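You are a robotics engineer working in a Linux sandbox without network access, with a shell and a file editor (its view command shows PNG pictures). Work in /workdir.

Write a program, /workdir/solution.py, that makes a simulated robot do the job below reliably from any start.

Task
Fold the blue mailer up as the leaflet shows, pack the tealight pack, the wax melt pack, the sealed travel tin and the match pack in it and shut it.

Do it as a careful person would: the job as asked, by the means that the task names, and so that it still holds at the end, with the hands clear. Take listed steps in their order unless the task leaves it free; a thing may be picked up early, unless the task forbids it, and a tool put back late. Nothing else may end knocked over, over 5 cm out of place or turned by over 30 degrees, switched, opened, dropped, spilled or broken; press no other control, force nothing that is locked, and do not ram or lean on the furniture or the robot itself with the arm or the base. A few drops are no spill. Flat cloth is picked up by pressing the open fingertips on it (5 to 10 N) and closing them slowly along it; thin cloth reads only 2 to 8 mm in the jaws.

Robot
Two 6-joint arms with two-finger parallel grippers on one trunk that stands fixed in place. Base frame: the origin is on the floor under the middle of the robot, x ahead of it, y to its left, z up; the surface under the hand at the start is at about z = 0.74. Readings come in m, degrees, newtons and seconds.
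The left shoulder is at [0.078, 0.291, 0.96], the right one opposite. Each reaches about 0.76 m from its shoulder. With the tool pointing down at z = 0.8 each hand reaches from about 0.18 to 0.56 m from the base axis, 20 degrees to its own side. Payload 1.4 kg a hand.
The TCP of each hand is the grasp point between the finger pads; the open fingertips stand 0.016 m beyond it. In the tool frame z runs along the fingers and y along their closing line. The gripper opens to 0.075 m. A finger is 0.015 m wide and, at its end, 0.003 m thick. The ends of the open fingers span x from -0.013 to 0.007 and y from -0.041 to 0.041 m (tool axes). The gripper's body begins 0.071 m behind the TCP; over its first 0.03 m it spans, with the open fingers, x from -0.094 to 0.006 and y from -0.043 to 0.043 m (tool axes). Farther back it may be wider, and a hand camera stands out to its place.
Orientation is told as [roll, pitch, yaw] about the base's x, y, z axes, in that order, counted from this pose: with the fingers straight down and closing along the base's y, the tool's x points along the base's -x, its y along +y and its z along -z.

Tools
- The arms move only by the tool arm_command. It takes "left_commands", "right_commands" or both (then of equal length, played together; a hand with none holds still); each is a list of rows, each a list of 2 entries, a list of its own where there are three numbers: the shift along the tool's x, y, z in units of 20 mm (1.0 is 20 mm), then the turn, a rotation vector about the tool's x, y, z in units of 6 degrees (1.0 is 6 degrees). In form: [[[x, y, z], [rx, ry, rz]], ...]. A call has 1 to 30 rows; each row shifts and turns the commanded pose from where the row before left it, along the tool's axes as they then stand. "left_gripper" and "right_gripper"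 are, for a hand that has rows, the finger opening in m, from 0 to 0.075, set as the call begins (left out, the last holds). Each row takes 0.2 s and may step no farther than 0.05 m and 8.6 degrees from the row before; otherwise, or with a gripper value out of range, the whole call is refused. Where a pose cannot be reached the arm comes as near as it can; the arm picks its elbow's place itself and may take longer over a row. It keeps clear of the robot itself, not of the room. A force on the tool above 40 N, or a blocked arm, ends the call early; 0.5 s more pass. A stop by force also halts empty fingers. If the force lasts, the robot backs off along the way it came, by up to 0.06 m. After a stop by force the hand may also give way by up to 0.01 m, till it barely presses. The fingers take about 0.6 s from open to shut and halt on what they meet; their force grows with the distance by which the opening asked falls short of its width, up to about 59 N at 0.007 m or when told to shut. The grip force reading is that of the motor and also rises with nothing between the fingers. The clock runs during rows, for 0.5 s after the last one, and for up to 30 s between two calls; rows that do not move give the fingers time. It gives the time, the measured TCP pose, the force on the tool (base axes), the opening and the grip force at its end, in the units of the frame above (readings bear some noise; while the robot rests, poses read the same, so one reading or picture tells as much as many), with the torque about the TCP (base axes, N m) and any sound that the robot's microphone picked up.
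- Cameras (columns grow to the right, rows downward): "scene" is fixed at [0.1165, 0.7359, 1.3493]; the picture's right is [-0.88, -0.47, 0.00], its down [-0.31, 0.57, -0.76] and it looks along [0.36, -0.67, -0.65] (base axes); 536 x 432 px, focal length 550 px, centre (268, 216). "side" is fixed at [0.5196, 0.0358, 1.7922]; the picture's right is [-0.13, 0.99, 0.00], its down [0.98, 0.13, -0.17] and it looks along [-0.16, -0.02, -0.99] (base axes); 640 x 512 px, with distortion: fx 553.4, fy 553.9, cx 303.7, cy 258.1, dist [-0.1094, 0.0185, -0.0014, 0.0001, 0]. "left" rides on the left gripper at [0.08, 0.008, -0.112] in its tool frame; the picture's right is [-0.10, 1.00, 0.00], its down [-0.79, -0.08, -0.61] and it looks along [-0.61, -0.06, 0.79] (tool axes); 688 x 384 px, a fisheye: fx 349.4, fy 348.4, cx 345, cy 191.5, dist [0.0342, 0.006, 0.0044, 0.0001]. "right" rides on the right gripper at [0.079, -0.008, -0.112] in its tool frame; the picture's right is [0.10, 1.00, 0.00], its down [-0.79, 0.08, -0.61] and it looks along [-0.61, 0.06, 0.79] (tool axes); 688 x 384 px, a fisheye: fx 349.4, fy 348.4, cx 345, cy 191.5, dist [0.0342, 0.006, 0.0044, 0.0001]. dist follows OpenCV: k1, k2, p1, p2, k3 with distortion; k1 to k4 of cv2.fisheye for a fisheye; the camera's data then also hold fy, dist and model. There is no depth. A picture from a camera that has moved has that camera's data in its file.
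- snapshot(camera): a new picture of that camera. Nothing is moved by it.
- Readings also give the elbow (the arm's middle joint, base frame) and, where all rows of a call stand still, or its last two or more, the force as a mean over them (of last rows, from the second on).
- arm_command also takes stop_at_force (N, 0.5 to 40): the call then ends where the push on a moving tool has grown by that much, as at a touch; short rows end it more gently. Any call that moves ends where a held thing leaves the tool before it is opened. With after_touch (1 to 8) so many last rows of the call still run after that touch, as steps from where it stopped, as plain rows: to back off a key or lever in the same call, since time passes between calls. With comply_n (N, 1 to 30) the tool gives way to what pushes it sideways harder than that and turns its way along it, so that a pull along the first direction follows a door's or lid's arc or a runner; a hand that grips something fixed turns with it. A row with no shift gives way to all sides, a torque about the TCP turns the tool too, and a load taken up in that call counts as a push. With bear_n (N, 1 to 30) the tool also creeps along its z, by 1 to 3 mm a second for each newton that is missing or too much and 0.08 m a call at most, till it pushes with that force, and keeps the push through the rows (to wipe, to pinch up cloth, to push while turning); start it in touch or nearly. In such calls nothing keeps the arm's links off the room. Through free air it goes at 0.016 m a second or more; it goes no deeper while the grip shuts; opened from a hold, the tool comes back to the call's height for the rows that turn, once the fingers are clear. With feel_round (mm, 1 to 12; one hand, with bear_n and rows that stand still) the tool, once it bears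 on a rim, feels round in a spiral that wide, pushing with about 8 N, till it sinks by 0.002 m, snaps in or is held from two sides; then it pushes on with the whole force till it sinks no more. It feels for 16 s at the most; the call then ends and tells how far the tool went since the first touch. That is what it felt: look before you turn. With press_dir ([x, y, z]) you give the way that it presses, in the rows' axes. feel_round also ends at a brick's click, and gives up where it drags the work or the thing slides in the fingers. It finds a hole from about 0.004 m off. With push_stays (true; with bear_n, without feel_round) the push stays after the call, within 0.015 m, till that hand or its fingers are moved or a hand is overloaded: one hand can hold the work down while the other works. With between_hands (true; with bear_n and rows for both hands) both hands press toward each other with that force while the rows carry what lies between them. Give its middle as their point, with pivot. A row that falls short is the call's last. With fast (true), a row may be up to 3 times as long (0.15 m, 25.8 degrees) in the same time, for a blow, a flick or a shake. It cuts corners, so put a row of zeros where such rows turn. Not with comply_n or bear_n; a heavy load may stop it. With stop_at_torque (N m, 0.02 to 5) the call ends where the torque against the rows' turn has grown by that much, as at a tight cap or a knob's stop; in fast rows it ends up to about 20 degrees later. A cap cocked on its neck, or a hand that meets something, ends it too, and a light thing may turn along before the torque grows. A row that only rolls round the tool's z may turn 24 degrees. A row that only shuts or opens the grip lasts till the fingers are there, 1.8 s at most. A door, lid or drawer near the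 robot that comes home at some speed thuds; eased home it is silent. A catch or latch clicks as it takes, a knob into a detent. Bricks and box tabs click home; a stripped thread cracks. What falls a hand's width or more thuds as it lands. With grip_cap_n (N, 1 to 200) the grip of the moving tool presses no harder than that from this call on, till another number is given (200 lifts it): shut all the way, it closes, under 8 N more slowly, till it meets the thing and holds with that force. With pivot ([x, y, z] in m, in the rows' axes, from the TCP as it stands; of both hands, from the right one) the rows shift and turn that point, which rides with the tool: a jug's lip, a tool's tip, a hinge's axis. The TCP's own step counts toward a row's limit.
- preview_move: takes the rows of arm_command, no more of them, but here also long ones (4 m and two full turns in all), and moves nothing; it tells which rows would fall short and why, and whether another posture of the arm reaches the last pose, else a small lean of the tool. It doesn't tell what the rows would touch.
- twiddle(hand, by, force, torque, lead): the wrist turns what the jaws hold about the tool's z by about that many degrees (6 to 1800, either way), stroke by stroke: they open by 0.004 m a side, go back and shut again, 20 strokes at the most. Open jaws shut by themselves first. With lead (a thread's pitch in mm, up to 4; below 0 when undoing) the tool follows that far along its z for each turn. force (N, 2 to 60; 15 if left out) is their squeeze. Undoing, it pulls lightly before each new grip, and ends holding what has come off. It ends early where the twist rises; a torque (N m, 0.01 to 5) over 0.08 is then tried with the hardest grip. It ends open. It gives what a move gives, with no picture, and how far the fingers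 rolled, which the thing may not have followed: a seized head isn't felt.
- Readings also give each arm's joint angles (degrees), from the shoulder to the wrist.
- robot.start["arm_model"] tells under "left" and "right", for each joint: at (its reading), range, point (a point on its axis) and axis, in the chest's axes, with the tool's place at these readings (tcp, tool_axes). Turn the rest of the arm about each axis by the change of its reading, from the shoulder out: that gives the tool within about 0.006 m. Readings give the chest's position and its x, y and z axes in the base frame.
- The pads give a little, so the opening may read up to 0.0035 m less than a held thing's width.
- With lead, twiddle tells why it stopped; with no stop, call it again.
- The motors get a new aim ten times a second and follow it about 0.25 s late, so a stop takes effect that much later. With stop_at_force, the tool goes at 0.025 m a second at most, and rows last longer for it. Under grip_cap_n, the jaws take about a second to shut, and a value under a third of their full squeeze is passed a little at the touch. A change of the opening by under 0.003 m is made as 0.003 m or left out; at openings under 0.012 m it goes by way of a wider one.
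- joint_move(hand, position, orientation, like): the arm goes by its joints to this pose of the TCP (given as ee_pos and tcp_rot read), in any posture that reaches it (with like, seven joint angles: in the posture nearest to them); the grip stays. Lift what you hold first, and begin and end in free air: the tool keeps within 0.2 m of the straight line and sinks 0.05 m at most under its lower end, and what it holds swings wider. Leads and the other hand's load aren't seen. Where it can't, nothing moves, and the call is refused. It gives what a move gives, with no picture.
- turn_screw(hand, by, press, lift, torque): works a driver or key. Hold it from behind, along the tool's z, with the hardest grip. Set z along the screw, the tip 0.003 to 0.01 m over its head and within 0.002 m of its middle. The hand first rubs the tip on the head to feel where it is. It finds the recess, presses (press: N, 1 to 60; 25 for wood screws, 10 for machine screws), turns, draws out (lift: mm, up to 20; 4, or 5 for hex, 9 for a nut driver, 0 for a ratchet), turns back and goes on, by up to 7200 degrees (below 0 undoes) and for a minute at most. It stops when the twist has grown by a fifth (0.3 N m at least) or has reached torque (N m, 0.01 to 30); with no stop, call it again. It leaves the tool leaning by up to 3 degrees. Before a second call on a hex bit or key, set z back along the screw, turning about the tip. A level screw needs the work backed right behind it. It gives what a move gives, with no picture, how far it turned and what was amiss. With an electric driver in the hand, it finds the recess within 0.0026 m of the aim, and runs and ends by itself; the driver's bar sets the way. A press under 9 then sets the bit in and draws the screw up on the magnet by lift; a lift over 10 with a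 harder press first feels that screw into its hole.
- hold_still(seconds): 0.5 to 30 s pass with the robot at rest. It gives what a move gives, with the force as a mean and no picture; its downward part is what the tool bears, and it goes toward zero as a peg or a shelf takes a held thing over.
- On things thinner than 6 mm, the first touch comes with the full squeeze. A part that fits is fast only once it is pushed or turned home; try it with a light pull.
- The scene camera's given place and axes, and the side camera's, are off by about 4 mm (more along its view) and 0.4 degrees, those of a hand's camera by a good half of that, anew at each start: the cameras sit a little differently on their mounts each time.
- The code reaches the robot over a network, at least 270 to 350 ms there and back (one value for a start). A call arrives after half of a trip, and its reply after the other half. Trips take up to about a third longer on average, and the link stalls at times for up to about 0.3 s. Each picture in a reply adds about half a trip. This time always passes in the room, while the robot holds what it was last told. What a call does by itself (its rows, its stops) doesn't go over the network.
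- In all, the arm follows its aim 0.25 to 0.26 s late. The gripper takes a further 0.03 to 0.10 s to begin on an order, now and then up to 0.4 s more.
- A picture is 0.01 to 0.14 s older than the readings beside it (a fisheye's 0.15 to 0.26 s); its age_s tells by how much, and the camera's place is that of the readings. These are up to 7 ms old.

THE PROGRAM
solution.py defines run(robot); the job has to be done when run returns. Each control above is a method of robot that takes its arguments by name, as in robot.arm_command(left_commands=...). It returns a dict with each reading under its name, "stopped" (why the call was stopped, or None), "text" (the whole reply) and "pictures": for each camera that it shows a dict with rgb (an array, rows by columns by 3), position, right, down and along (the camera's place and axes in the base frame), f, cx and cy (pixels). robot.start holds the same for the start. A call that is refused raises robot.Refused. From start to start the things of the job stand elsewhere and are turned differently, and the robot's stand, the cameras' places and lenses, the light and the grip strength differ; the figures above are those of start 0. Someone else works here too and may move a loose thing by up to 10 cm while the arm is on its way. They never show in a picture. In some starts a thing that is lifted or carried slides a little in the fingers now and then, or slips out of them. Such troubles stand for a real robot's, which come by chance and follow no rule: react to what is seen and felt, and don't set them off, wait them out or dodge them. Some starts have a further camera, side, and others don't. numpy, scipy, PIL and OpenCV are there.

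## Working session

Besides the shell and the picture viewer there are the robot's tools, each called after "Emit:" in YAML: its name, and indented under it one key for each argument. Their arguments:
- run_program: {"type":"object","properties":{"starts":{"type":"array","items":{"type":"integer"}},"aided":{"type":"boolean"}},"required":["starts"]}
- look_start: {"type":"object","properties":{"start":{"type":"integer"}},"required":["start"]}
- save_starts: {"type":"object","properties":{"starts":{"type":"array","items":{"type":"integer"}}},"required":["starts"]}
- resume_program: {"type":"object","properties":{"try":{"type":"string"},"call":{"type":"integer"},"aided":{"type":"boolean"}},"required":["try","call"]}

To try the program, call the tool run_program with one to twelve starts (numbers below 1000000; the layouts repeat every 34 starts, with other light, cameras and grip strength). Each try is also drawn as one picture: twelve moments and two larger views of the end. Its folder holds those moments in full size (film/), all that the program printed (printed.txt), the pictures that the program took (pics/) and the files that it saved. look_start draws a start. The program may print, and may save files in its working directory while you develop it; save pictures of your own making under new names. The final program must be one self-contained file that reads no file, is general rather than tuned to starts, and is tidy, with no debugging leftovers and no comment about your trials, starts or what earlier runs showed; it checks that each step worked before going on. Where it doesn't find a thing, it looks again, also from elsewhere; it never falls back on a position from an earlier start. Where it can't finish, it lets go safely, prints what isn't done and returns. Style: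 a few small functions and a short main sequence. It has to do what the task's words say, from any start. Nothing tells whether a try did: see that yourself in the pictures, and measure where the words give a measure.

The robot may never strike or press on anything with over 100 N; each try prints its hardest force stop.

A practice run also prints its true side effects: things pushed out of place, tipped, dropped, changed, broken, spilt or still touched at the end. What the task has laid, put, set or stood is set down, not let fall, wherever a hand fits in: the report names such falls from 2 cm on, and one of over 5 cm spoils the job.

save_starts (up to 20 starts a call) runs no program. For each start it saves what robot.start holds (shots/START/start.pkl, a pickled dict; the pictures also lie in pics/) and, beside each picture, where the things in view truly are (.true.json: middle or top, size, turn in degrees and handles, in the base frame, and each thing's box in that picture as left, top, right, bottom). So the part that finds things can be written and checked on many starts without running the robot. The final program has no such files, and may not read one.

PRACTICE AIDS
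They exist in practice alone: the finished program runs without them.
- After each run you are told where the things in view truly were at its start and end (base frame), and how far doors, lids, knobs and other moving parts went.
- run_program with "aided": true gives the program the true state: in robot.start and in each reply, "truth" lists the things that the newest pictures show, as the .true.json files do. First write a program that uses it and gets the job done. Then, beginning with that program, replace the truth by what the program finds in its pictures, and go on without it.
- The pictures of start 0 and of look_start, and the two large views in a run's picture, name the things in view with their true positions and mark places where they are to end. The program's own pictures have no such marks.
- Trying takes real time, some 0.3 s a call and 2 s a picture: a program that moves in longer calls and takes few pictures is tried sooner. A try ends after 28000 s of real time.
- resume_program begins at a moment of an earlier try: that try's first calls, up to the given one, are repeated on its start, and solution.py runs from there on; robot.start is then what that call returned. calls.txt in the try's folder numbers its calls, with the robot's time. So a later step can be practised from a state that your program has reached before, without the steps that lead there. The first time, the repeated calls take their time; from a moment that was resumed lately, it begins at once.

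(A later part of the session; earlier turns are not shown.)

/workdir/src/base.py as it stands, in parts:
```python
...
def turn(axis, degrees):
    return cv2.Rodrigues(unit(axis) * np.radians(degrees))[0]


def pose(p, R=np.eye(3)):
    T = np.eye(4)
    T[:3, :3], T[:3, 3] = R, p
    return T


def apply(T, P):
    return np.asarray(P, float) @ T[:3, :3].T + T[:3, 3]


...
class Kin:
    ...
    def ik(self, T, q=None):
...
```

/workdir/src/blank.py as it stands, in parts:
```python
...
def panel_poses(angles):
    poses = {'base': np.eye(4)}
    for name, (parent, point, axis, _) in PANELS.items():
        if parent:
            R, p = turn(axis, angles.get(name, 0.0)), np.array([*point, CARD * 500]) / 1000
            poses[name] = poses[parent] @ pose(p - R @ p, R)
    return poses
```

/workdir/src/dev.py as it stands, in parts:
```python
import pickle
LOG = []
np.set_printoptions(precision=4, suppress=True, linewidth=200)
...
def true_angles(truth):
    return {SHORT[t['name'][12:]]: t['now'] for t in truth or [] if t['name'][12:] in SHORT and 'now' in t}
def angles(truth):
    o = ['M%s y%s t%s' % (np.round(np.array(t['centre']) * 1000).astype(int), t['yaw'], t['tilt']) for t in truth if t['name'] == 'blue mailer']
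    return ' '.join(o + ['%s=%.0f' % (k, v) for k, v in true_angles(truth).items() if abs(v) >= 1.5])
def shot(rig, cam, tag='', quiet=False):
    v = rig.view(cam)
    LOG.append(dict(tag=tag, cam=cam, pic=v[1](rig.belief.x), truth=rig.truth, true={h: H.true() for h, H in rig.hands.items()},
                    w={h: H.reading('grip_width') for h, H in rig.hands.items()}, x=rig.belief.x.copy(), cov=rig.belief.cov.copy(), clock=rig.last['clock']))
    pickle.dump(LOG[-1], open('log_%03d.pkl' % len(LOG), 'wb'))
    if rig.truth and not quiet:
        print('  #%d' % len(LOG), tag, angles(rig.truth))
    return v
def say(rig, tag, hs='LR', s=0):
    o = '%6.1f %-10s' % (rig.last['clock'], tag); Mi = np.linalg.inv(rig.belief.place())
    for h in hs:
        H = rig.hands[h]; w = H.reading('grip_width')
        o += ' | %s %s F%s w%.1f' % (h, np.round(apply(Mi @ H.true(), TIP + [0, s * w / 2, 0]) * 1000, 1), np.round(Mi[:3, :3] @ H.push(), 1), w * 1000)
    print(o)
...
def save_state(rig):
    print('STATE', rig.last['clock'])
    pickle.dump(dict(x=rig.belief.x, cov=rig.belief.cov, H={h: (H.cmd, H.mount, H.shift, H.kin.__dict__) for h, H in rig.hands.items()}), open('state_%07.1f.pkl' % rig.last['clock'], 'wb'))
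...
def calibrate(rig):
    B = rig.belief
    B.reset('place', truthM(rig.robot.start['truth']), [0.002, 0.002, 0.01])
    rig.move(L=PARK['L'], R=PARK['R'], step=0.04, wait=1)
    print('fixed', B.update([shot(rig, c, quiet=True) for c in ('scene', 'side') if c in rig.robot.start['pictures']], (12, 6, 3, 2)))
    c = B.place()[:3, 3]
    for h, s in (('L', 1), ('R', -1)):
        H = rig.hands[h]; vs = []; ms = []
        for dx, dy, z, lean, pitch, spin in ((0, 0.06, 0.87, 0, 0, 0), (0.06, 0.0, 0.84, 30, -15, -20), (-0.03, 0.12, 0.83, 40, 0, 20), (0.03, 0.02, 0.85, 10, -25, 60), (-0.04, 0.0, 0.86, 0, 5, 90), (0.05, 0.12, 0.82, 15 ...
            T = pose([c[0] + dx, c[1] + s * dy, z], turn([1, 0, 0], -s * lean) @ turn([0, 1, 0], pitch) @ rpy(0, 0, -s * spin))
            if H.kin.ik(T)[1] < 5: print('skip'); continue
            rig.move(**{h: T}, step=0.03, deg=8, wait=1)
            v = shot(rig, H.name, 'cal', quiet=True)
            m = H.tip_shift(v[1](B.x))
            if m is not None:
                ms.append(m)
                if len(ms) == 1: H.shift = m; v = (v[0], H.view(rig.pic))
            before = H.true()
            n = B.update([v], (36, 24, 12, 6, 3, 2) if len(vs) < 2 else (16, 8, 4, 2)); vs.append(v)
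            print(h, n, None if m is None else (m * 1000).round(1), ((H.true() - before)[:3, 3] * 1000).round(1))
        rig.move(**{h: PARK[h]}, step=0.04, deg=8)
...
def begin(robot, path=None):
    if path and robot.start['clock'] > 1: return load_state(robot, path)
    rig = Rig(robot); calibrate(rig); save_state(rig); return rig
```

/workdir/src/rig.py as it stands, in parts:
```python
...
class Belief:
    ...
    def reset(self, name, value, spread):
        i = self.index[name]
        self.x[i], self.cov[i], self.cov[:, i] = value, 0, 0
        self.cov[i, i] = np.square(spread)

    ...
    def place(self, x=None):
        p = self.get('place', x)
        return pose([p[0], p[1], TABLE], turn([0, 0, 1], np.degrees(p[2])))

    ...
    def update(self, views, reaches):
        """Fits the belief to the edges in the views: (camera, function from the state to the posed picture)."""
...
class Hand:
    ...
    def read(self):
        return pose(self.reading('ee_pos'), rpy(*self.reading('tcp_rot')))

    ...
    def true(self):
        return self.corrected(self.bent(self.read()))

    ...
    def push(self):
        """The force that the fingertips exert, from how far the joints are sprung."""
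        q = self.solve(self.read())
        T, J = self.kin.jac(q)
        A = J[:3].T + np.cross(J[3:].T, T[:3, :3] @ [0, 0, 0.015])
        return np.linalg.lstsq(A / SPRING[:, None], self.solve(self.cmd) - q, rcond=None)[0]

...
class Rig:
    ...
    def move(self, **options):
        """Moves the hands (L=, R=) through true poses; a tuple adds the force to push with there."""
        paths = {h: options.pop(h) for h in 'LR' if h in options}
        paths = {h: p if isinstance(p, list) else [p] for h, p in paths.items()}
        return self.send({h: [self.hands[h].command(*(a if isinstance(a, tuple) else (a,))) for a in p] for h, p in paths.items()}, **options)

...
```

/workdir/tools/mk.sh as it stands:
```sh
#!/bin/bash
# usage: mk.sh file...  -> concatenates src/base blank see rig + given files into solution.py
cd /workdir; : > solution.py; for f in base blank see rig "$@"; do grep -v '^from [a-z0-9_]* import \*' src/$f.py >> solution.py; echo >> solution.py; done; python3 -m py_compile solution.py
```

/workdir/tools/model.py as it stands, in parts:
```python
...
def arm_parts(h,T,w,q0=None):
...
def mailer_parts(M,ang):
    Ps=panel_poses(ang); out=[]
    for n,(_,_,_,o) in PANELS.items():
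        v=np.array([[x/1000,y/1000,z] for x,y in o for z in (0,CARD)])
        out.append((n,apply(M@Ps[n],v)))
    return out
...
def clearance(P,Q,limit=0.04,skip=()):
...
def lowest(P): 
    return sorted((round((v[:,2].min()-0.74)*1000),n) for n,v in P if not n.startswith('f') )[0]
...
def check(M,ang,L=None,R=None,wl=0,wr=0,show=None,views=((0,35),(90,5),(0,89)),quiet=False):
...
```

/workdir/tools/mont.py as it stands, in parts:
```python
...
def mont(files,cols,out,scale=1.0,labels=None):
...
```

Emit:
resume_program:
  try: "013_start11"
  call: 46
  aided: true

```text
start 11: the program ran to its end; ended at 164 s after 34 calls; force stops 0; side effects: sampler box is still touched; picture: runs/014_start11/film.png
truly, at the start (base frame, m): blue mailer middle [0.422, -0.116, 0.741], turned -1.0 degrees; tealight pack middle [0.351, 0.283, 0.749], turned 172.0 degrees; blue mailer inside top [0.422, -0.112, 0.743], turned -1.0 degrees; wax melt pack middle [0.283, 0.164, 0.749], turned -119.0 degrees; sealed travel tin middle [0.34, -0.34, 0.75], turned 129.0 degrees; match pack middle [0.246, -0.329, 0.748], turned 150.0 degrees; blue mailer left lid wing middle [0.321, 0.06, 0.741], turned to 0.0 degrees (shut 90.0, open 0.0); blue mailer left back ear middle [0.307, -0.028, 0.741], turned to 0.0 degrees (shut 90.0, open 0.0); blue mailer left front ear middle [0.305, -0.202, 0.741], turned to -0.0 degrees (shut 90.0, open 0.0); blue mailer front wall middle [0.421, -0.204, 0.741], turned to 0.0 degrees (shut 90.0, open 0.0); blue mailer left outer wall middle [0.3, -0.115, 0.741], turned to -0.0 degrees (shut 90.0, open 0.0); blue mailer left wall top middle [0.267, -0.115, 0.741], turned to 0.0 degrees (shut 90.0, open 0.0); blue mailer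 lid middle [0.424, 0.058, 0.741], turned to -0.0 degrees (shut 90.0, open 0.0); blue mailer left inner wall middle [0.236, -0.114, 0.741], turned to 0.0 degrees (shut 90.0, open 0.0); blue mailer back wall middle [0.423, -0.028, 0.741], turned to -0.0 degrees (shut 90.0, open 0.0); blue mailer tuck flap middle [0.425, 0.141, 0.741], turned to -0.0 degrees (shut 90.0, open 0.0)
truly, at the end (base frame, m): blue mailer middle [0.422, -0.127, 0.741], turned -1.0 degrees; tealight pack middle [0.351, 0.283, 0.749], turned 172.0 degrees; blue mailer inside top [0.422, -0.123, 0.743], turned -1.0 degrees; wax melt pack middle [0.283, 0.164, 0.749], turned -119.0 degrees; sealed travel tin middle [0.34, -0.34, 0.75], turned 129.0 degrees; match pack middle [0.246, -0.329, 0.748], turned 150.0 degrees; blue mailer back wall middle [0.423, -0.038, 0.742], turned to 0.0 degrees (shut 90.0, open 0.0); blue mailer front wall middle [0.421, -0.214, 0.747], turned to 11.4 degrees (shut 90.0, open 0.0); blue mailer left back ear middle [0.307, -0.038, 0.742], turned to 0.0 degrees (shut 90.0, open 0.0); blue mailer left outer wall middle [0.299, -0.125, 0.742], turned to 0.0 degrees (shut 90.0, open 0.0); blue mailer left front ear middle [0.305, -0.211, 0.747], turned to -0.0 degrees (shut 90.0, open 0.0); blue mailer lid middle [0.424, 0.048, 0.742], turned to -0.0 degrees (shut 90.0, open 0.0); blue mailer left wall top middle [0.267, -0.125, 0.742], turned to -0.0 degrees (shut 90.0, open 0.0); blue mailer right back ear middle [0.539, -0.041, 0.742], turned to 0.0 degrees (shut 90.0, open 0.0); blue mailer left lid wing middle [0.321, 0.051, 0.742], turned to 0.0 degrees (shut 90.0, open 0.0); blue mailer right front ear middle [0.537, -0.214, 0.747], turned to -0.0 degrees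 (shut 90.0, open 0.0)
truly, parts that move: blue mailer left lid wing turns from 90 (shut) to 0 (open) degrees: 0 at the start, 0 to 0 on the way, 0 at the end; blue mailer left back ear turns from 90 (shut) to 0 (open) degrees: 0 at the start, 0 to 0 on the way, 0 at the end; blue mailer left front ear turns from 90 (shut) to 0 (open) degrees: -0 at the start, -0 to -0 on the way, -0 at the end; blue mailer front wall turns from 90 (shut) to 0 (open) degrees: 0 at the start, 0 to 32.5 on the way, 11.4 at the end; blue mailer left outer wall turns from 90 (shut) to 0 (open) degrees: -0 at the start, -0 to -0 on the way, 0 at the end; blue mailer left wall top turns from 90 (shut) to 0 (open) degrees: 0 at the start, 0 to 0 on the way, -0 at the end; blue mailer lid turns from 90 (shut) to 0 (open) degrees: -0 at the start, -0 to -0 on the way, -0 at the end; blue mailer left inner wall turns from 90 (shut) to 0 (open) degrees: 0 at the start, 0 to 0 on the way, 0 at the end
  72.7 25         | R [ -28.8 -112.9   31.1] F[-0.3 13.  -0.4] w30.5
  #1 25 M[ 422 -116  741] y-1.0 t0 front=32
  74.6 30         | R [-29.2 -37.3  45.2] F[0.1 0.4 0.5] w29.7
  #2 30 M[ 422 -124  741] y-1.0 t0 front=11
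  76.2 35         | R [-28.3 -36.5  46.3] F[0.1 0.3 0.7] w29.7
  #3 35 M[ 422 -124  741] y-1.0 t0 front=11
  77.8 40         | R [-27.6 -38.4  47.7] F[ 0.  -0.8  1.5] w29.7
  #4 40 M[ 422 -124  741] y-1.0 t0 front=11
  79.5 50         | R [-28.3 -38.5  52.5] F[ 0.2 -0.7  1.4] w29.7
  #5 50 M[ 422 -124  741] y-1.0 t0 front=11
  81.1 60         | R [-27.7 -36.1  58.8] F[ 0.2 -0.1  0.5] w29.7
  #6 60 M[ 422 -124  741] y-1.0 t0 front=11
  83.9 under      | R [-28.1 -49.9  56.8] F[-0.2  0.6 -1.1] w29.7
  85.3 60         | R [-29.3 -45.9  61.2] F[-0.1  0.9 -0.9] w29.7
  #7 60 M[ 422 -124  741] y-1.0 t0 front=11
  88.5 back       | R [-31.2 -97.9  18.2] F[ 0.   0.2 -1. ] w29.7
  #8 60 back M[ 422 -124  741] y-1.0 t0 front=11
  94.4 90         | R [-32.6 -26.6  57.2] F[ 0.4  0.2 -0.7] w29.7
  #9 90 M[ 422 -125  741] y-1.0 t0 front=11
  98.2 back       | R [-29.  -99.5  17.8] F[-0.1  0.6 -1.1] w29.7
  #10 90 back M[ 422 -125  741] y-1.0 t0 front=11
 105.3 120        | R [-31.1 -15.4  41.7] F[ 0.   0.7 -1.2] w29.7
  #11 120 M[ 422 -125  741] y-1.0 t0 front=11
 109.0 back       | R [-29.1 -92.4  30.4] F[ 0.   0.8 -1.1] w29.7
  #12 120 back M[ 422 -125  741] y-1.0 t0 front=11
 117.2 150        | R [-32.4 -16.1  15. ] F[ 0.3  0.9 -1.8] w29.7
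  #13 150 M[ 422 -126  741] y-1.0 t0 front=11
 120.7 back       | R [-27.8 -73.7  40.3] F[-0.1 -0.1  0.2] w29.7
  #14 150 back M[ 422 -126  741] y-1.0 t0 front=11
  #15 10 s M[ 422 -126  741] y-1.0 t0 front=11
  #16 40 s M[ 422 -127  741] y-1.0 t0 front=11
```

```bash
cd /workdir
cat > src/fold.py <<'EOF'
from rig import *

X, Y, Z = np.eye(3)
SIGN = {'L': -1, 'R': 1}
OTHER = {'L': 'R', 'R': 'L'}
TIP = np.array([0.001, 0.0, 0.0153])
SPRING_BACK = 21


def aim(spin=0, out=0, back=0):
    """Axes of the right hand in the mailer's frame: fingers down and closing along x, camera in front;
    then spun about z, and its body leant backward and outward."""
    return turn(Y, out) @ turn(X, -back) @ turn(Z, spin) @ np.array([[0, -1, 0], [-1, 0, 0], [0, 0, -1.0]])


def spot(M, side, point, axes, pad=0, force=(0, 0, 0)):
    """Pose, force and contact point of a hand whose fingertip is at point (mm, in the frame M).
    All is told for the right hand and mirrored for the left; pad is the tip's offset along the closing line."""
    mirror = np.diag([SIGN[side], 1, 1])
    P = apply(M, mirror @ point / 1000)
    R = M[:3, :3] @ mirror @ axes @ np.diag([1, SIGN[side], 1])
    return pose(P - R @ (TIP + SIGN[side] * pad / 1000 * Y), R), M[:3, :3] @ mirror @ force, P


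def on_panel(angles, side, panel, point):
    """A point of a panel (mm, as for the right hand) in the mailer's frame."""
    mirror = np.diag([SIGN[side], 1, 1])
    return mirror @ apply(panel_poses(angles)[panel], mirror @ point / 1000) * 1000
EOF
cat > tools/plan.py <<'EOF'
import sys; sys.path.insert(0,'/workdir/tools')
from model import *
from fold import *
def canon(x=0.40,y=0.0,yaw=-90): return pose([x,y,.74],turn(Z,yaw))
SHOW=[]
def chk(tag,ang,L=None,R=None,M=None,show=False,views=((0,35),(90,5),(0,89))):
    """L,R: (point,axes,pad,width_mm)"""
    M=canon() if M is None else M
    f=lambda h,a:None if a is None else spot(M,h,a[0],a[1],a[2] if len(a)>2 else 0)[0]
    w=lambda a:a[3]/1000 if a is not None and len(a)>3 else 0
    print(tag,end=''); check(M,ang,f('L',L),f('R',R),w(L),w(R),SHOW if show else None,views)
def out(cols=3,sc=0.8): mont(SHOW,cols,'/workdir/view/a.png',sc)
EOF
python3 - <<'EOF'
import sys; sys.path.insert(0,'/workdir/tools')
from plan import *
H=([-60,0,3],aim(60,35,-25))
for a in (0,20,40,55):
    A={'back':a}
    chk('crack %d'%a,A,H,(on_panel(A,'R','back',[104,114.5,0.5]),aim(90,0,8),-15,30),show=a==40)
H=([0,10,3],aim(60,25,-35))
for a in (20,45,70,90,111):
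    A={'back':a,'lid':10,'wingR':10}
    for ax in (aim(90,50,0),aim(0,55,0),aim(0,70,0),aim(90,50,-20)):
        chk('raise %d'%a,A,H,(on_panel(A,'R','wingR',[118,180,-14]),ax),show=a==111 and ax[0,0]==aim(0,55,0)[0,0] and ax[2,2]==aim(0,55,0)[2,2])
out()
EOF
```

```text
crack 0 L: m63 low(34, cam) [(0, f+1, base), (0, f-1, base)] R: m6 low(82, rail) [(0, f-1, bearR), (1, f+1, bearR), (3, f-1, back), (4, f-1, wingR), (6, f+1, back), (8, f-1, lid)] LR [(30, rail, rail)]
crack 20 L: m63 low(34, cam) [(0, f+1, base), (0, f-1, base)] R: m5 low(101, rail) [(0, f-1, bearR), (2, f-1, wingR), (3, f-1, back), (7, f-1, lid), (11, f+1, bearR)] LR [(24, rail, rail), (29, rail, f+1), (37, f+1, f+1)]
crack 40 L: m63 low(34, cam) [(0, f+1, base), (0, f-1, base)] R: m8 low(118, rail) [(0, f-1, bearR), (0, f-1, wingR), (2, f-1, back), (3, f-1, lid)] LR [(13, rail, rail), (14, rail, f+1), (27, f+1, f+1)]
crack 55 L: m63 low(34, cam) [(0, f+1, base), (0, f-1, base)] R: m11 low(128, rail) [(0, f-1, bearR), (0, f-1, lid), (0, f-1, wingR), (2, f-1, back), (10, rail, lid), (10, rail, wingR)] LR [(2, rail, f+1), (6, rail, rail), (19, f+1, f+1)]
raise 20 L: m54 low(37, cam) [(0, f+1, base), (0, f-1, base)] R: m35 low(52, cam) [(0, f+1, wingR), (0, f-1, wingR)] LR []
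raise 20 L: m54 low(37, cam) [(0, f+1, base), (0, f-1, base)] R: m-99 low(58, rail) [(0, f+1, wingR), (6, f-1, wingR)] LR []
raise 20 L: m54 low(37, cam) [(0, f+1, base), (0, f-1, base)] R: m-99 low(32, rail) [(4, f+1, wingR), (9, f-1, wingR)] LR []
raise 20 L: m54 low(37, cam) [(0, f+1, base), (0, f-1, base)] R: m47 low(46, cam) [(0, f+1, wingR), (0, f-1, wingR)] LR []
raise 45 L: m54 low(37, cam) [(0, f+1, base), (0, f-1, base)] R: m36 low(96, cam) [(0, f+1, wingR), (0, f-1, wingR)] LR []
raise 45 L: m54 low(37, cam) [(0, f+1, base), (0, f-1, base)] R: m23 low(101, rail) [(2, f+1, wingR), (6, f-1, wingR)] LR []
raise 45 L: m54 low(37, cam) [(0, f+1, base), (0, f-1, base)] R: m18 low(76, rail) [(6, f+1, wingR), (9, f-1, wingR)] LR []
raise 45 L: m54 low(37, cam) [(0, f+1, base), (0, f-1, base)] R: m48 low(90, cam) [(0, f+1, wingR), (0, f-1, wingR)] LR []
raise 70 L: m54 low(37, cam) [(0, f+1, base), (0, f-1, base)] R: m39 low(124, cam) [(2, f+1, wingR), (8, f-1, wingR)] LR []
raise 70 L: m54 low(37, cam) [(0, f+1, base), (0, f-1, base)] R: m33 low(129, rail) [(8, f+1, wingR), (8, f-1, wingR)] LR []
raise 70 L: m54 low(37, cam) [(0, f+1, base), (0, f-1, base)] R: m18 low(104, rail) [(8, f+1, wingR), (8, f-1, wingR)] LR []
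raise 70 L: m54 low(37, cam) [(0, f+1, base), (0, f-1, base)] R: m49 low(118, cam) [(0, f+1, wingR), (1, f-1, wingR)] LR []
raise 90 L: m54 low(37, cam) [(0, f+1, base), (0, f-1, base)] R: m39 low(130, cam) [(11, f+1, wingR)] LR []
raise 90 L: m54 low(37, cam) [(0, f+1, base), (0, f-1, base)] R: m33 low(135, rail) [(8, f+1, wingR), (8, f-1, wingR)] LR []
raise 90 L: m54 low(37, cam) [(0, f+1, base), (0, f-1, base)] R: m18 low(110, rail) [(8, f+1, wingR), (8, f-1, wingR)] LR []
raise 90 L: m54 low(37, cam) [(0, f+1, base), (0, f-1, base)] R: m49 low(124, cam) [(2, f+1, wingR), (11, f-1, wingR)] LR []
raise 111 L: m54 low(37, cam) [(0, f+1, base), (0, f+1, lid), (0, f-1, base), (0, j56, tuck), (0, j6, tuck), (0, rail, lid)] R: m39 low(121, cam) [(10, f+1, wingR)] LR []
raise 111 L: m54 low(37, cam) [(0, f+1, base), (0, f+1, lid), (0, f-1, base), (0, j56, tuck), (0, j6, tuck), (0, rail, lid)] R: m33 low(127, rail) [(8, f-1, wingR), (9, f+1, wingR)] LR []
raise 111 L: m54 low(37, cam) [(0, f+1, base), (0, f+1, lid), (0, f-1, base), (0, j56, tuck), (0, j6, tuck), (0, rail, lid)] R: m18 low(101, rail) [(8, f-1, wingR), (9, f+1, wingR)] LR []
raise 111 L: m54 low(37, cam) [(0, f+1, base), (0, f+1, lid), (0, f-1, base), (0, j56, tuck), (0, j6, tuck), (0, rail, lid)] R: m40 low(115, cam) [(9, f+1, wingR)] LR []
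```

View /workdir/view/a.png

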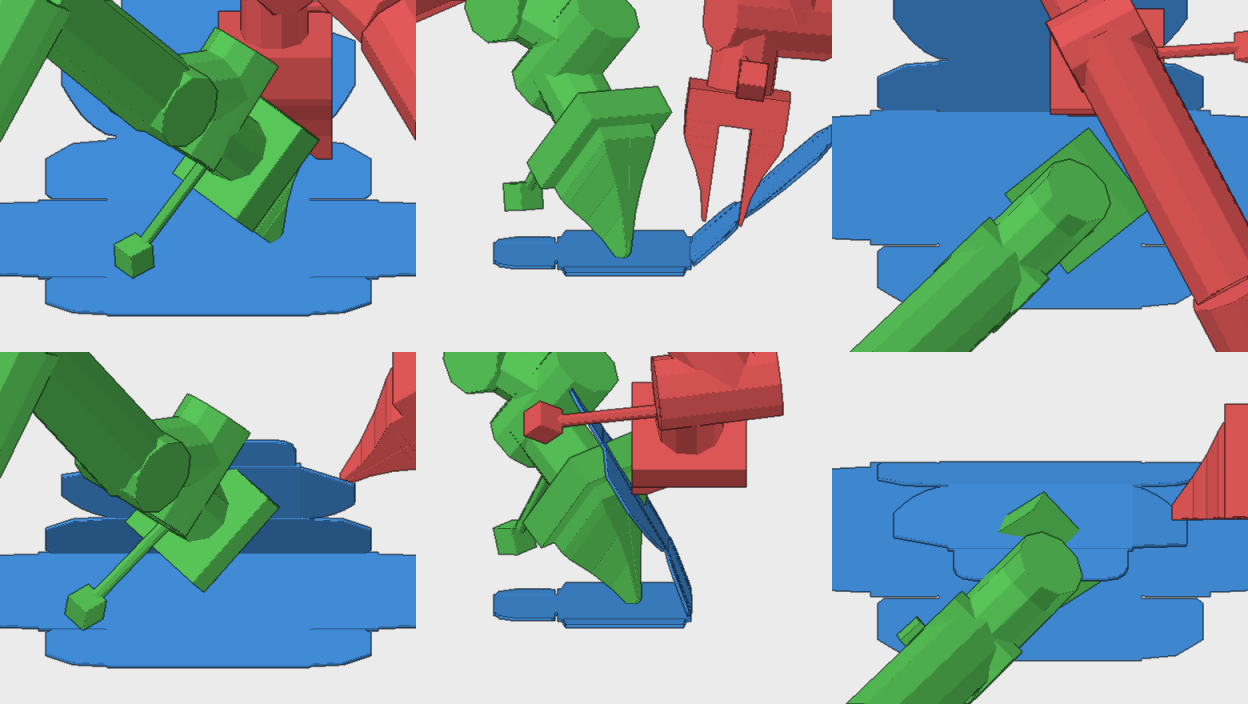

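```bash
cd /workdir && cat >> tools/plan.py <<'EOF'
def score_hand(h,a,states,M,touch=('base',),cap=0.04):
    """a=(point,axes,pad,w); states: list of (ang, other spec or None); returns ik margin, clearance to mailer (non-touch), to other hand, table"""
    T=spot(M,h,a[0],a[1],a[2] if len(a)>2 else 0)[0]
    P,q,m=arm_parts(h,T,a[3]/1000 if len(a)>3 else 0)
    if m<0: return m,0,0,0
    cm=ch=cap*1000
    for G,O in states:
        c=[d for d,x,y in clearance(P,G,cap) if not(x[0]=='f' and x!='fore' and y in touch)]
        cm=min([cm]+c)
        if O: ch=min([ch]+[d for d,_,_ in clearance(P,O,cap)])
    return round(m),cm,ch,lowest(P)[0]
def states(M,h,lst):
    o=OTHER[h]; out=[]
    for ang,a in lst:
        O=None if a is None else arm_parts(o,spot(M,o,a[0],a[1],a[2] if len(a)>2 else 0)[0],a[3]/1000 if len(a)>3 else 0)[0]
        out.append((mailer_parts(M,ang),O))
    return out
def search(h,points,spins,outs,backs,lst,M=None,touch=('base',),n=8,pad=0,w=0):
    import itertools
    M=canon() if M is None else M; S=states(M,h,lst); res=[]
    for p,s,o,b in itertools.product(points,spins,outs,backs):
        r=score_hand(h,(np.array(p,float),aim(s,o,b),pad,w),S,M,touch)
        res.append((min(r[0]*1.5,r[1]*1.3,r[2],r[3]*1.3)-0.05*np.hypot(o,b),p,s,o,b,r))
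    for r in sorted(res,key=lambda r:-r[0])[:n]: print('  ',r[1:])
EOF
time python3 - <<'EOF'
import sys; sys.path.insert(0,'/workdir/tools')
from plan import *
for x in (.36,.40,.44):
  for o,b in ((0,8),(10,8),(20,8),(10,12),(20,12)):
    T=spot(canon(x),'R',[104,114.5,0.5],aim(90,o,b),-15)[0]; q,m=KIN['R'].ik(T); print(x,o,b,np.degrees(q).round(),round(m))
W=lambda a:({'back':a},(on_panel({'back':a},'R','back',[104,114.5,0.5]),aim(90,10,10),-15,30))
search('L',[(-70,0,3),(-70,25,3)],(30,60,90,110),(0,15,30),(-25,-35,-45),[W(0),W(42)])
def V(a):
    A={'back':a,'lid':10,'wingR':10}
    return A,(on_panel(A,'R','wingR',[105,180,-20]),aim(0,60,-30))
for a in (20,45,70,90,111): chk('raise %d'%a,V(a)[0],None,V(a)[1])
search('L',[(0,0,3),(0,-20,3),(-30,0,3)],(30,60,90,110),(0,15,30,45),(-25,-35,-45),[V(90),V(113)])
EOF
```

```text
0.36 0 8 [ 30.  64.  58.  65.  86. -61.] 23
0.36 10 8 [ 26.  58.  68.  56.  78. -65.] 32
0.36 20 8 [ 23.  54.  76.  49.  69. -69.] 39
0.36 10 12 [ 26.  63.  60.  64.  76. -66.] 24
0.36 20 12 [ 22.  58.  68.  57.  67. -71.] 31
0.4 0 8 [ 27.  81.  25.  82.  86. -63.] 6
0.4 10 8 [ 24.  69.  46.  68.  78. -67.] 20
0.4 20 8 [ 21.  64.  57.  59.  69. -71.] 29
0.4 10 12 [ 24.  78.  28.  80.  76. -68.] 8
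0.4 20 12 [ 20.  70.  45.  70.  67. -73.] 18
0.44 0 8 [ 26.  79.  30.  79.  87. -65.] -99
0.44 10 8 [ 22.  94.  -4.  93.  78. -69.] -99
0.44 20 8 [ 19.  86.  14.  82.  69. -72.] -99
0.44 10 12 [ 22.  96.  -7.  98.  76. -70.] -99
0.44 20 12 [ 19.  90.   6.  90.  67. -74.] -99
   ((-70, 0, 3), 30, 30, -35, (62, 20, 30, 24))
   ((-70, 0, 3), 30, 15, -45, (59, 19, 40.0, 20))
   ((-70, 0, 3), 60, 30, -35, (64, 18, 35, 27))
   ((-70, 0, 3), 30, 0, -45, (51, 17, 38, 33))
   ((-70, 0, 3), 60, 15, -35, (68, 16, 35, 53))
   ((-70, 0, 3), 90, 30, -25, (68, 16, 40.0, 51))
   ((-70, 0, 3), 110, 30, -25, (65, 16, 40.0, 45))
   ((-70, 25, 3), 90, 30, -25, (72, 16, 26, 51))
raise 20 R: m43 low(35, rail) [(0, f+1, wingR), (2, f-1, wingR)]
raise 45 R: m43 low(81, rail) [(0, f+1, wingR), (0, f-1, wingR)]
raise 70 R: m43 low(112, rail) [(0, f+1, wingR), (1, f-1, wingR)]
raise 90 R: m44 low(121, rail) [(4, f+1, wingR), (4, f-1, wingR)]
raise 111 R: m35 low(115, rail) [(9, f-1, wingR), (12, f+1, wingR)]
   ((0, 0, 3), 90, 0, -45, (51, 22, 34, 32))
   ((0, 0, 3), 110, 15, -45, (54, 21, 40.0, 29))
   ((-30, 0, 3), 110, 15, -45, (57, 21, 40.0, 29))
   ((0, -20, 3), 110, 30, -35, (43, 19, 40.0, 34))
   ((0, -20, 3), 90, 0, -45, (50, 18, 34, 32))
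   ((0, 0, 3), 110, 30, -45, (44, 18, 40.0, 21))
   ((-30, 0, 3), 110, 30, -45, (51, 18, 40.0, 21))
   ((0, -20, 3), 110, 15, -35, (54, 17, 40.0, 44))
real	0m6.986s
user	0m6.808s
sys	0m0.169s
```

```bash
cd /workdir && cat >> src/fold.py <<'EOF'


class Arc:
    """The way of a fingertip that rides at a point of a panel while a crease turns."""

    def __init__(self, job, side, crease, point, axes, panel=None, pad=0, **bent):
        self.job, self.side, self.crease, self.point, self.axes, self.pad = job, side, crease, np.array(point, float), axes, pad
        self.panel, self.angles = panel or crease, {**job.belief.angles(), **bent}
        self.centre = (self.at(0) + self.at(180)) / 2
        self.radius = np.linalg.norm(self.at(0) - self.centre)

    def at(self, angle):
        return on_panel({**self.angles, self.crease: angle}, self.side, self.panel, self.point)

    def outward(self, angle):
        return (self.at(angle) - self.centre) / self.radius

    def spot(self, angle, across=0.0, along=0.0, shift=(0, 0, 0)):
        force = across * self.outward(angle + 90) - along * self.outward(angle)
        axes = self.axes(angle) if callable(self.axes) else self.axes
        return spot(self.job.belief.place(), self.side, self.at(angle) + shift, axes, self.pad, force)

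    def felt(self, near):
        """The angle at which the fingertip stands, and how hard it turns the panel."""
        tip, force = self.job.feel(self.side, self.pad)
        d = tip - self.centre
        angle = near + np.degrees(np.arctan2(d @ self.outward(near + 90), d @ self.outward(near)))
        return angle, force @ self.outward(angle + 90)


class Job:
    def __init__(self, rig):
        self.rig, self.belief, self.holder = rig, rig.belief, None

    def spot(self, side, point, axes, pad=0, force=(0, 0, 0)):
        return spot(self.belief.place(), side, np.array(point, float), axes, pad, np.array(force, float))

    def feel(self, side, pad=0):
        """A fingertip's place (mm) and push in the mailer's frame, told as for the right hand."""
        hand, back = self.rig.hands[side], np.diag([SIGN[side], 1, 1, 1]) @ np.linalg.inv(self.belief.place())
        return apply(back @ hand.true(), TIP + SIGN[side] * pad / 1000 * Y) * 1000, back[:3, :3] @ hand.push()

    def hold(self, side, point, axes, press=25, above=70):
        """Pins the mailer to the table with closed fingertips."""
        p = np.array([*point, 4.0])
        self.rig.move(**{side: self.spot(side, p + above * Z, axes)}, grip={side: 0}, step=0.03, deg=8)
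        self.rig.move(**{side: [self.spot(side, p + 10 * Z, axes), self.spot(side, p, axes), self.spot(side, p, axes, force=-press * Z)]}, step=0.012)
        self.holder = side, self.spot(side, p, axes, force=-press * Z)

    def let_go(self, above=70):
        side, (T, _, P) = self.holder
        self.holder = None
        self.rig.move(**{side: [T, pose(above / 1000 * Z) @ T]}, step=0.015)

    def work(self, side, spots, **options):
        """Moves the working hand, while the holding hand takes up most of its sideways push."""
        paths = {side: spots}
        if self.holder:
            other, (T, press, P) = self.holder
            paths[other] = [(T, press - 0.6 * s[1] * [1, 1, 0], P) for s in spots]
        return self.rig.move(**paths, **options)

    def sweep(self, arc, start, end, across, along=0.0, stride=20):
        """Turns a panel along an arc, pushing as hard as it proves to need. Gives the angle reached."""
        aimed = start
        for _ in range(int((end - start) / stride) + 5):
            goal = min(end, aimed + stride)
            self.work(arc.side, [arc.spot(a, across, along) for a in np.linspace(aimed, goal, 3)[1:]], step=0.007)
            aimed = goal
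            reached, across = arc.felt(aimed)
            say(self.rig, '%s %.0f>%.1f T%.1f' % (arc.crease, aimed, reached, across), arc.side, arc.pad * SIGN[arc.side])
            if aimed == end and reached > end - 1.5:
                break
        return reached
EOF
python3 - <<'EOF'
s=open('/workdir/src/dev.py').read()
s=s.replace("def say(rig, tag, hs='LR', s=0):","def say(rig, tag, hs='LR', pad=0):").replace("TIP + [0, s * w / 2, 0]) * 1000, 1), np.round(Mi","TIP + [0, pad / 1000, 0]) * 1000, 1), np.round(Mi").replace("%6.1f %-10s","%6.1f %-22s")
s=s.replace("            print(h, n, None","            if VERBOSE: print(h, n, None").replace("LOG = []","LOG = []; VERBOSE = False")
s+='''
def peek(job, tag, cams=('scene',)):
    """dev: take the fold angles and place from the truth"""
    for c in cams: shot(job.rig, c, tag, quiet=c != cams[0])
    A = {}
    for l in LOG[-len(cams):]: A.update(true_angles(l['truth']))
    for k, v in A.items(): job.belief.reset(k, v, 0.05)
    return A
'''
open('/workdir/src/dev.py','w').write(s)
EOF
cat > src/e7.py <<'EOF'
def run(robot):
    rig = begin(robot); job = Job(rig)
    job.hold('L', (-70, 10), aim(75, 25, -30)); say(rig,'hold','L')
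    arc = Arc(job, 'R', 'back', (104, 114.2, 0.5), aim(90, 3, 9), pad=-20)
    rig.move(R=arc.spot(0, shift=(0, 5, 40)), grip={'R': 0.04}, step=0.03, deg=8)
    rig.move(R=arc.spot(0, shift=(0, 4, 10)), step=0.01, wait=1); say(rig,'above','R',-20)
    print(job.belief.update([shot(rig,'right','above')], (6,3,2))); say(rig,'above','R',-20)
    job.work('R', [arc.spot(0, shift=(0, 4, 0)), arc.spot(0, -4, shift=(0, 4, 0))], step=0.005); say(rig,'down','R',-20)
    job.work('R', [arc.spot(0, -4, 1), arc.spot(0, -3, 14)], step=0.008); say(rig,'in','R',-20)
    job.work('R', [arc.spot(5, 3, 14), arc.spot(15, 5.5, 14)], step=0.005); say(rig,'15','R',-20); print(arc.felt(15))
    job.sweep(arc, 15, 42, 6.5, 14, stride=14)
    shot(rig,'right','top')
    job.work('R', [arc.spot(30, 3, 12), arc.spot(22, 0, 6), arc.spot(22, 0, 0), arc.spot(22, shift=(0,1,40))], step=0.008)
    peek(job,'cracked',('scene','right','side')); save_state(rig)
    rig.move(R=job.spot('R',(190,120,120),aim(45,30,0)), grip={'R':0}, step=0.03, deg=8)
    job.let_go(40); job.hold('L',(0,0),aim(100,10,-45), above=40)
    a0 = job.belief.angles()['back']
    arc = Arc(job,'R','back',(105,180,-18),aim(0,60,-30),panel='wingR')
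    rig.move(R=[arc.spot(a0,shift=(70,-10,50)),arc.spot(a0,shift=(45,-10,0)),arc.spot(a0)], step=0.015); say(rig,'under','R')
    shot(rig,'right','under')
    for end in (70,95,115):
        r = job.sweep(arc,a0,end,3); shot(rig,'scene','pushed')
        job.work('R',[arc.spot(a) for a in (end-15,end-30,end-45)],step=0.012)
        a0 = peek(job,'rest',('scene','right','left','side'))['back']
    save_state(rig)
EOF
tools/mk.sh dev fold e7
```

```text
(no output)
```

Emit:
run_program:
  starts: [13]
  aided: true

```text
start 13: the program ran to its end; ended at 164 s after 84 calls; force stops 0; side effects: sampler box is still touched; picture: runs/015_start13/film.png
truly, at the start (base frame, m): blue mailer middle [0.372, -0.021, 0.741], turned -80.0 degrees; tealight pack middle [0.356, 0.316, 0.749], turned 169.0 degrees; blue mailer inside top [0.376, -0.02, 0.743], turned -80.0 degrees; wax melt pack middle [0.514, 0.309, 0.749], turned 70.0 degrees; sealed travel tin middle [0.486, -0.399, 0.75], turned -78.0 degrees; match pack middle [0.567, -0.309, 0.748], turned -77.0 degrees; blue mailer left outer wall middle [0.352, 0.1, 0.741], turned to -0.0 degrees (shut 90.0, open 0.0); blue mailer left wall top middle [0.346, 0.132, 0.741], turned to 0.0 degrees (shut 90.0, open 0.0); blue mailer left inner wall middle [0.341, 0.163, 0.741], turned to 0.0 degrees (shut 90.0, open 0.0); blue mailer left front ear middle [0.267, 0.079, 0.741], turned to -0.0 degrees (shut 90.0, open 0.0); blue mailer left back ear middle [0.438, 0.108, 0.741], turned to 0.0 degrees (shut 90.0, open 0.0); blue mailer front wall middle [0.286, -0.036, 0.741], turned to 0.0 degrees (shut 90.0, open 0.0); blue mailer right front ear middle [0.307, -0.15, 0.741], turned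 to -0.0 degrees (shut 90.0, open 0.0); blue mailer right outer wall middle [0.393, -0.141, 0.741], turned to -0.0 degrees (shut 90.0, open 0.0); blue mailer back wall middle [0.459, -0.006, 0.741], turned to -0.0 degrees (shut 90.0, open 0.0); blue mailer right wall top middle [0.399, -0.173, 0.741], turned to 0.0 degrees (shut 90.0, open 0.0)
truly, at the end (base frame, m): blue mailer middle [0.371, -0.016, 0.741], turned -80.0 degrees; tealight pack middle [0.356, 0.316, 0.749], turned 169.0 degrees; blue mailer inside top [0.375, -0.016, 0.743], turned -80.0 degrees; wax melt pack middle [0.514, 0.309, 0.749], turned 70.0 degrees; sealed travel tin middle [0.486, -0.399, 0.75], turned -78.0 degrees; match pack middle [0.567, -0.309, 0.748], turned -77.0 degrees; blue mailer front wall middle [0.285, -0.032, 0.742], turned to 0.0 degrees (shut 90.0, open 0.0); blue mailer back wall middle [0.458, -0.001, 0.742], turned to 0.0 degrees (shut 90.0, open 0.0); blue mailer right back ear middle [0.477, -0.115, 0.742], turned to 0.0 degrees (shut 90.0, open 0.0); blue mailer left outer wall middle [0.35, 0.104, 0.742], turned to 0.1 degrees (shut 90.0, open 0.0); blue mailer right outer wall middle [0.393, -0.137, 0.742], turned to 0.1 degrees (shut 90.0, open 0.0); blue mailer right lid wing middle [0.563, -0.087, 0.742], turned to 1.3 degrees (shut 90.0, open 0.0); blue mailer left front ear middle [0.265, 0.082, 0.742], turned to 0.0 degrees (shut 90.0, open 0.0); blue mailer right front ear middle [0.307, -0.146, 0.742], turned to 0.0 degrees (shut 90.0, open 0.0); blue mailer left wall top middle [0.344, 0.136, 0.742], turned to 0.0 degrees (shut 90.0, open 0.0); blue mailer left back ear middle [0.436, 0.113, 0.742], turned to 0.0 degrees (shut 90.0, open 0.0)
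truly, parts that move: blue mailer left outer wall turns from 90 (shut) to 0 (open) degrees: -0 at the start, -0 to 0.1 on the way, 0.1 at the end; blue mailer left wall top turns from 90 (shut) to 0 (open) degrees: 0 at the start, 0 to 0 on the way, 0 at the end; blue mailer left inner wall turns from 90 (shut) to 0 (open) degrees: 0 at the start, 0 to 0 on the way, 0 at the end; blue mailer left front ear turns from 90 (shut) to 0 (open) degrees: -0 at the start, -0 to -0 on the way, 0 at the end; blue mailer left back ear turns from 90 (shut) to 0 (open) degrees: 0 at the start, 0 to 0 on the way, 0 at the end; blue mailer front wall turns from 90 (shut) to 0 (open) degrees: 0 at the start, 0 to 0 on the way, 0 at the end; blue mailer right front ear turns from 90 (shut) to 0 (open) degrees: -0 at the start, -0 to -0 on the way, 0 at the end; blue mailer right outer wall turns from 90 (shut) to 0 (open) degrees: -0 at the start, -0 to 0.1 on the way, 0.1 at the end
 R [101.7 117.5   1.4] F[0. 0. 0.] w40.0
  !! 83.9 stopped in row 4 (left hand): the arm was blocked (hand on the other arm); the commanded pose is now the measured one []
  83.9 15                     | R [112.4  45.2  10.6] F[0. 0. 0.] w40.0
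(np.float64(146.61923295024081), np.float64(0.0))
  !! 88.6 None ['left hand out of reach, approached as far as the arm can: row 19 (row 19: the arm would meet the other arm; short by 0.006 m and 1.0 degrees)']
  88.6 back 29>148.9 T0.4     | R [112.4  39.3  13.5] F[ 0.2 -8.9  5.1] w39.0
  90.4 back 42>163.6 T0.2     | R [111.9  39.6   7.2] F[-0.2 -6.3  1.8] w39.4
  #16 top M[371 -20 741] y-80.0 t0
  !! 96.7 stopped in row 22 (left hand): the arm was blocked (hand on something outside); the commanded pose is now the measured one []
  #17 cracked M[371 -20 741] y-80.0 t0
STATE 96.7
  !! 108.5 None ["left hand out of reach, approached as far as the arm can: row 14 (row 14: the arm would meet the robot's body; short by 0.012 m and 2.0 degrees)"]
 113.3 under                  | R [132.8 196.2   5.3] F[-6.9  3.3 -4.8] w0.0
  #20 under M[372 -17 741] y-80.0 t0
 116.5 back 20>25.8 T0.4      | R [103.8 182.3  38.4] F[-0.5  0.2  0.4] w0.0
 118.6 back 40>38.9 T0.2      | R [105.4 163.8  61.4] F[ 0.5 -0.3  0.1] w0.0
 120.8 back 60>59.8 T-0.3     | R [105.9 134.9  94.2] F[-0.3  0.5  0.1] w0.0
 122.5 back 70>69.5 T-0.4     | R [105.9 118.1 105.3] F[-0.1  0.6  0.3] w0.0
  #21 pushed M[371 -16 741] y-80.0 t0
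  #22 rest M[371 -16 741] y-80.0 t0
 129.7 back 20>26.1 T-0.3     | R [106.4 181.6  38.8] F[-1.   0.3 -0.3] w0.0
 131.8 back 40>39.0 T-0.1     | R [105.1 163.9  61.9] F[ 0.2  0.2 -0. ] w0.0
 134.2 back 60>59.2 T-0.1     | R [106.7 137.   94.8] F[-0.4  0.4  0.3] w0.0
 136.7 back 80>79.8 T-0.9     | R [106.3  98.7 115.1] F[-0.7  1.   0.3] w0.0
 138.8 back 95>93.9 T-1.1     | R [107.6  69.8 122.5] F[-0.7  1.1  0.2] w0.0
  #26 pushed M[371 -16 741] y-80.0 t0
  #27 rest M[371 -16 741] y-80.0 t0
 147.4 back 20>25.3 T0.3      | R [104.  184.2  37.6] F[ 0.1 -0.4  0.2] w0.0
 149.4 back 40>39.6 T-0.1     | R [105.4 162.8  62.5] F[ 0.2 -0.2 -0.2] w0.0
 151.7 back 60>58.9 T0.3      | R [104.2 137.1  93.9] F[ 0.7 -0.1  0.3] w0.0
 154.2 back 80>80.4 T0.3      | R [104.3  97.  114.1] F[ 0.3 -0.2  0.5] w0.0
 156.8 back 100>101.4 T0.4    | R [103.3  54.2 120.8] F[ 0.7 -0.4  0.7] w0.0
 158.9 back 115>117.0 T0.1    | R [105.5  22.3 114.3] F[ 0.2 -0.3  0.4] w0.0
  #31 pushed M[371 -16 741] y-80.0 t0
  #32 rest M[371 -16 741] y-80.0 t0
STATE 162.0
```

```bash
cd /workdir && head -16 runs/015_start13/printed.txt; ls runs/015_start13/film; grep -n "" runs/015_start13/calls.txt | sed -n 26,45p
```

```text
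fixed 683
STATE 45.2
  !! 55.0 stopped in row 22 (left hand): the arm was blocked (hand on something outside); the commanded pose is now the measured one []
  55.0 hold                   | L [76.4  7.8  9.7] F[0. 0. 0.] w0.0
  60.3 above                  | R [102.2 116.9  13.7] F[ 0.3 -0.1 -0.7] w40.0
  #15 above M[372 -20 741] y-80.0 t0
106
  60.3 above                  | R [102.4 117.   13.6] F[ 0.3 -0.1 -0.7] w40.0
  !! 68.2 stopped in row 30 (left hand): the arm was blocked (hand on something outside); the commanded pose is now the measured one []
  68.2 down                   | R [103.1 116.    3.9] F[0. 0. 0.] w40.0
  !! 75.5 stopped in row 30 (left hand): the arm was blocked (hand on something outside); the commanded pose is now the measured one []
  75.5 in                     | R [101.7 117.5   1.4] F[0. 0. 0.] w40.0
  !! 83.9 stopped in row 4 (left hand): the arm was blocked (hand on the other arm); the commanded pose is now the measured one []
  83.9 15                     | R [112.4  45.2  10.6] F[0. 0. 0.] w40.0
(np.float64(146.61923295024081), np.float64(0.0))
  !! 88.6 None ['left hand out of reach, approached as far as the arm can: row 19 (row 19: the arm would meet the other arm; short by 0.006 m and 1.0 degrees)']
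00_0s.png
01_16s.png
02_28s.png
03_45s.png
04_60s.png
05_82s.png
06_97s.png
07_108s.png
08_123s.png
09_139s.png
10_152s.png
11_164s.png
26:26 39.6 s snapshot
27:27 42.4 s arm_command
28:28 42.7 s snapshot
29:29 45.2 s arm_command
30:30 49.2 s arm_command
31:31 55.0 s arm_command
32:32 58.4 s arm_command
33:33 60.3 s arm_command
34:34 60.6 s snapshot
35:35 68.2 s arm_command
36:36 75.5 s arm_command
37:37 82.4 s arm_command
38:38 83.9 s arm_command
39:39 88.6 s arm_command
40:40 90.4 s arm_command
41:41 90.8 s snapshot
42:42 96.7 s arm_command
43:43 97.0 s snapshot
44:44 97.5 s snapshot
45:45 98.1 s snapshot
```

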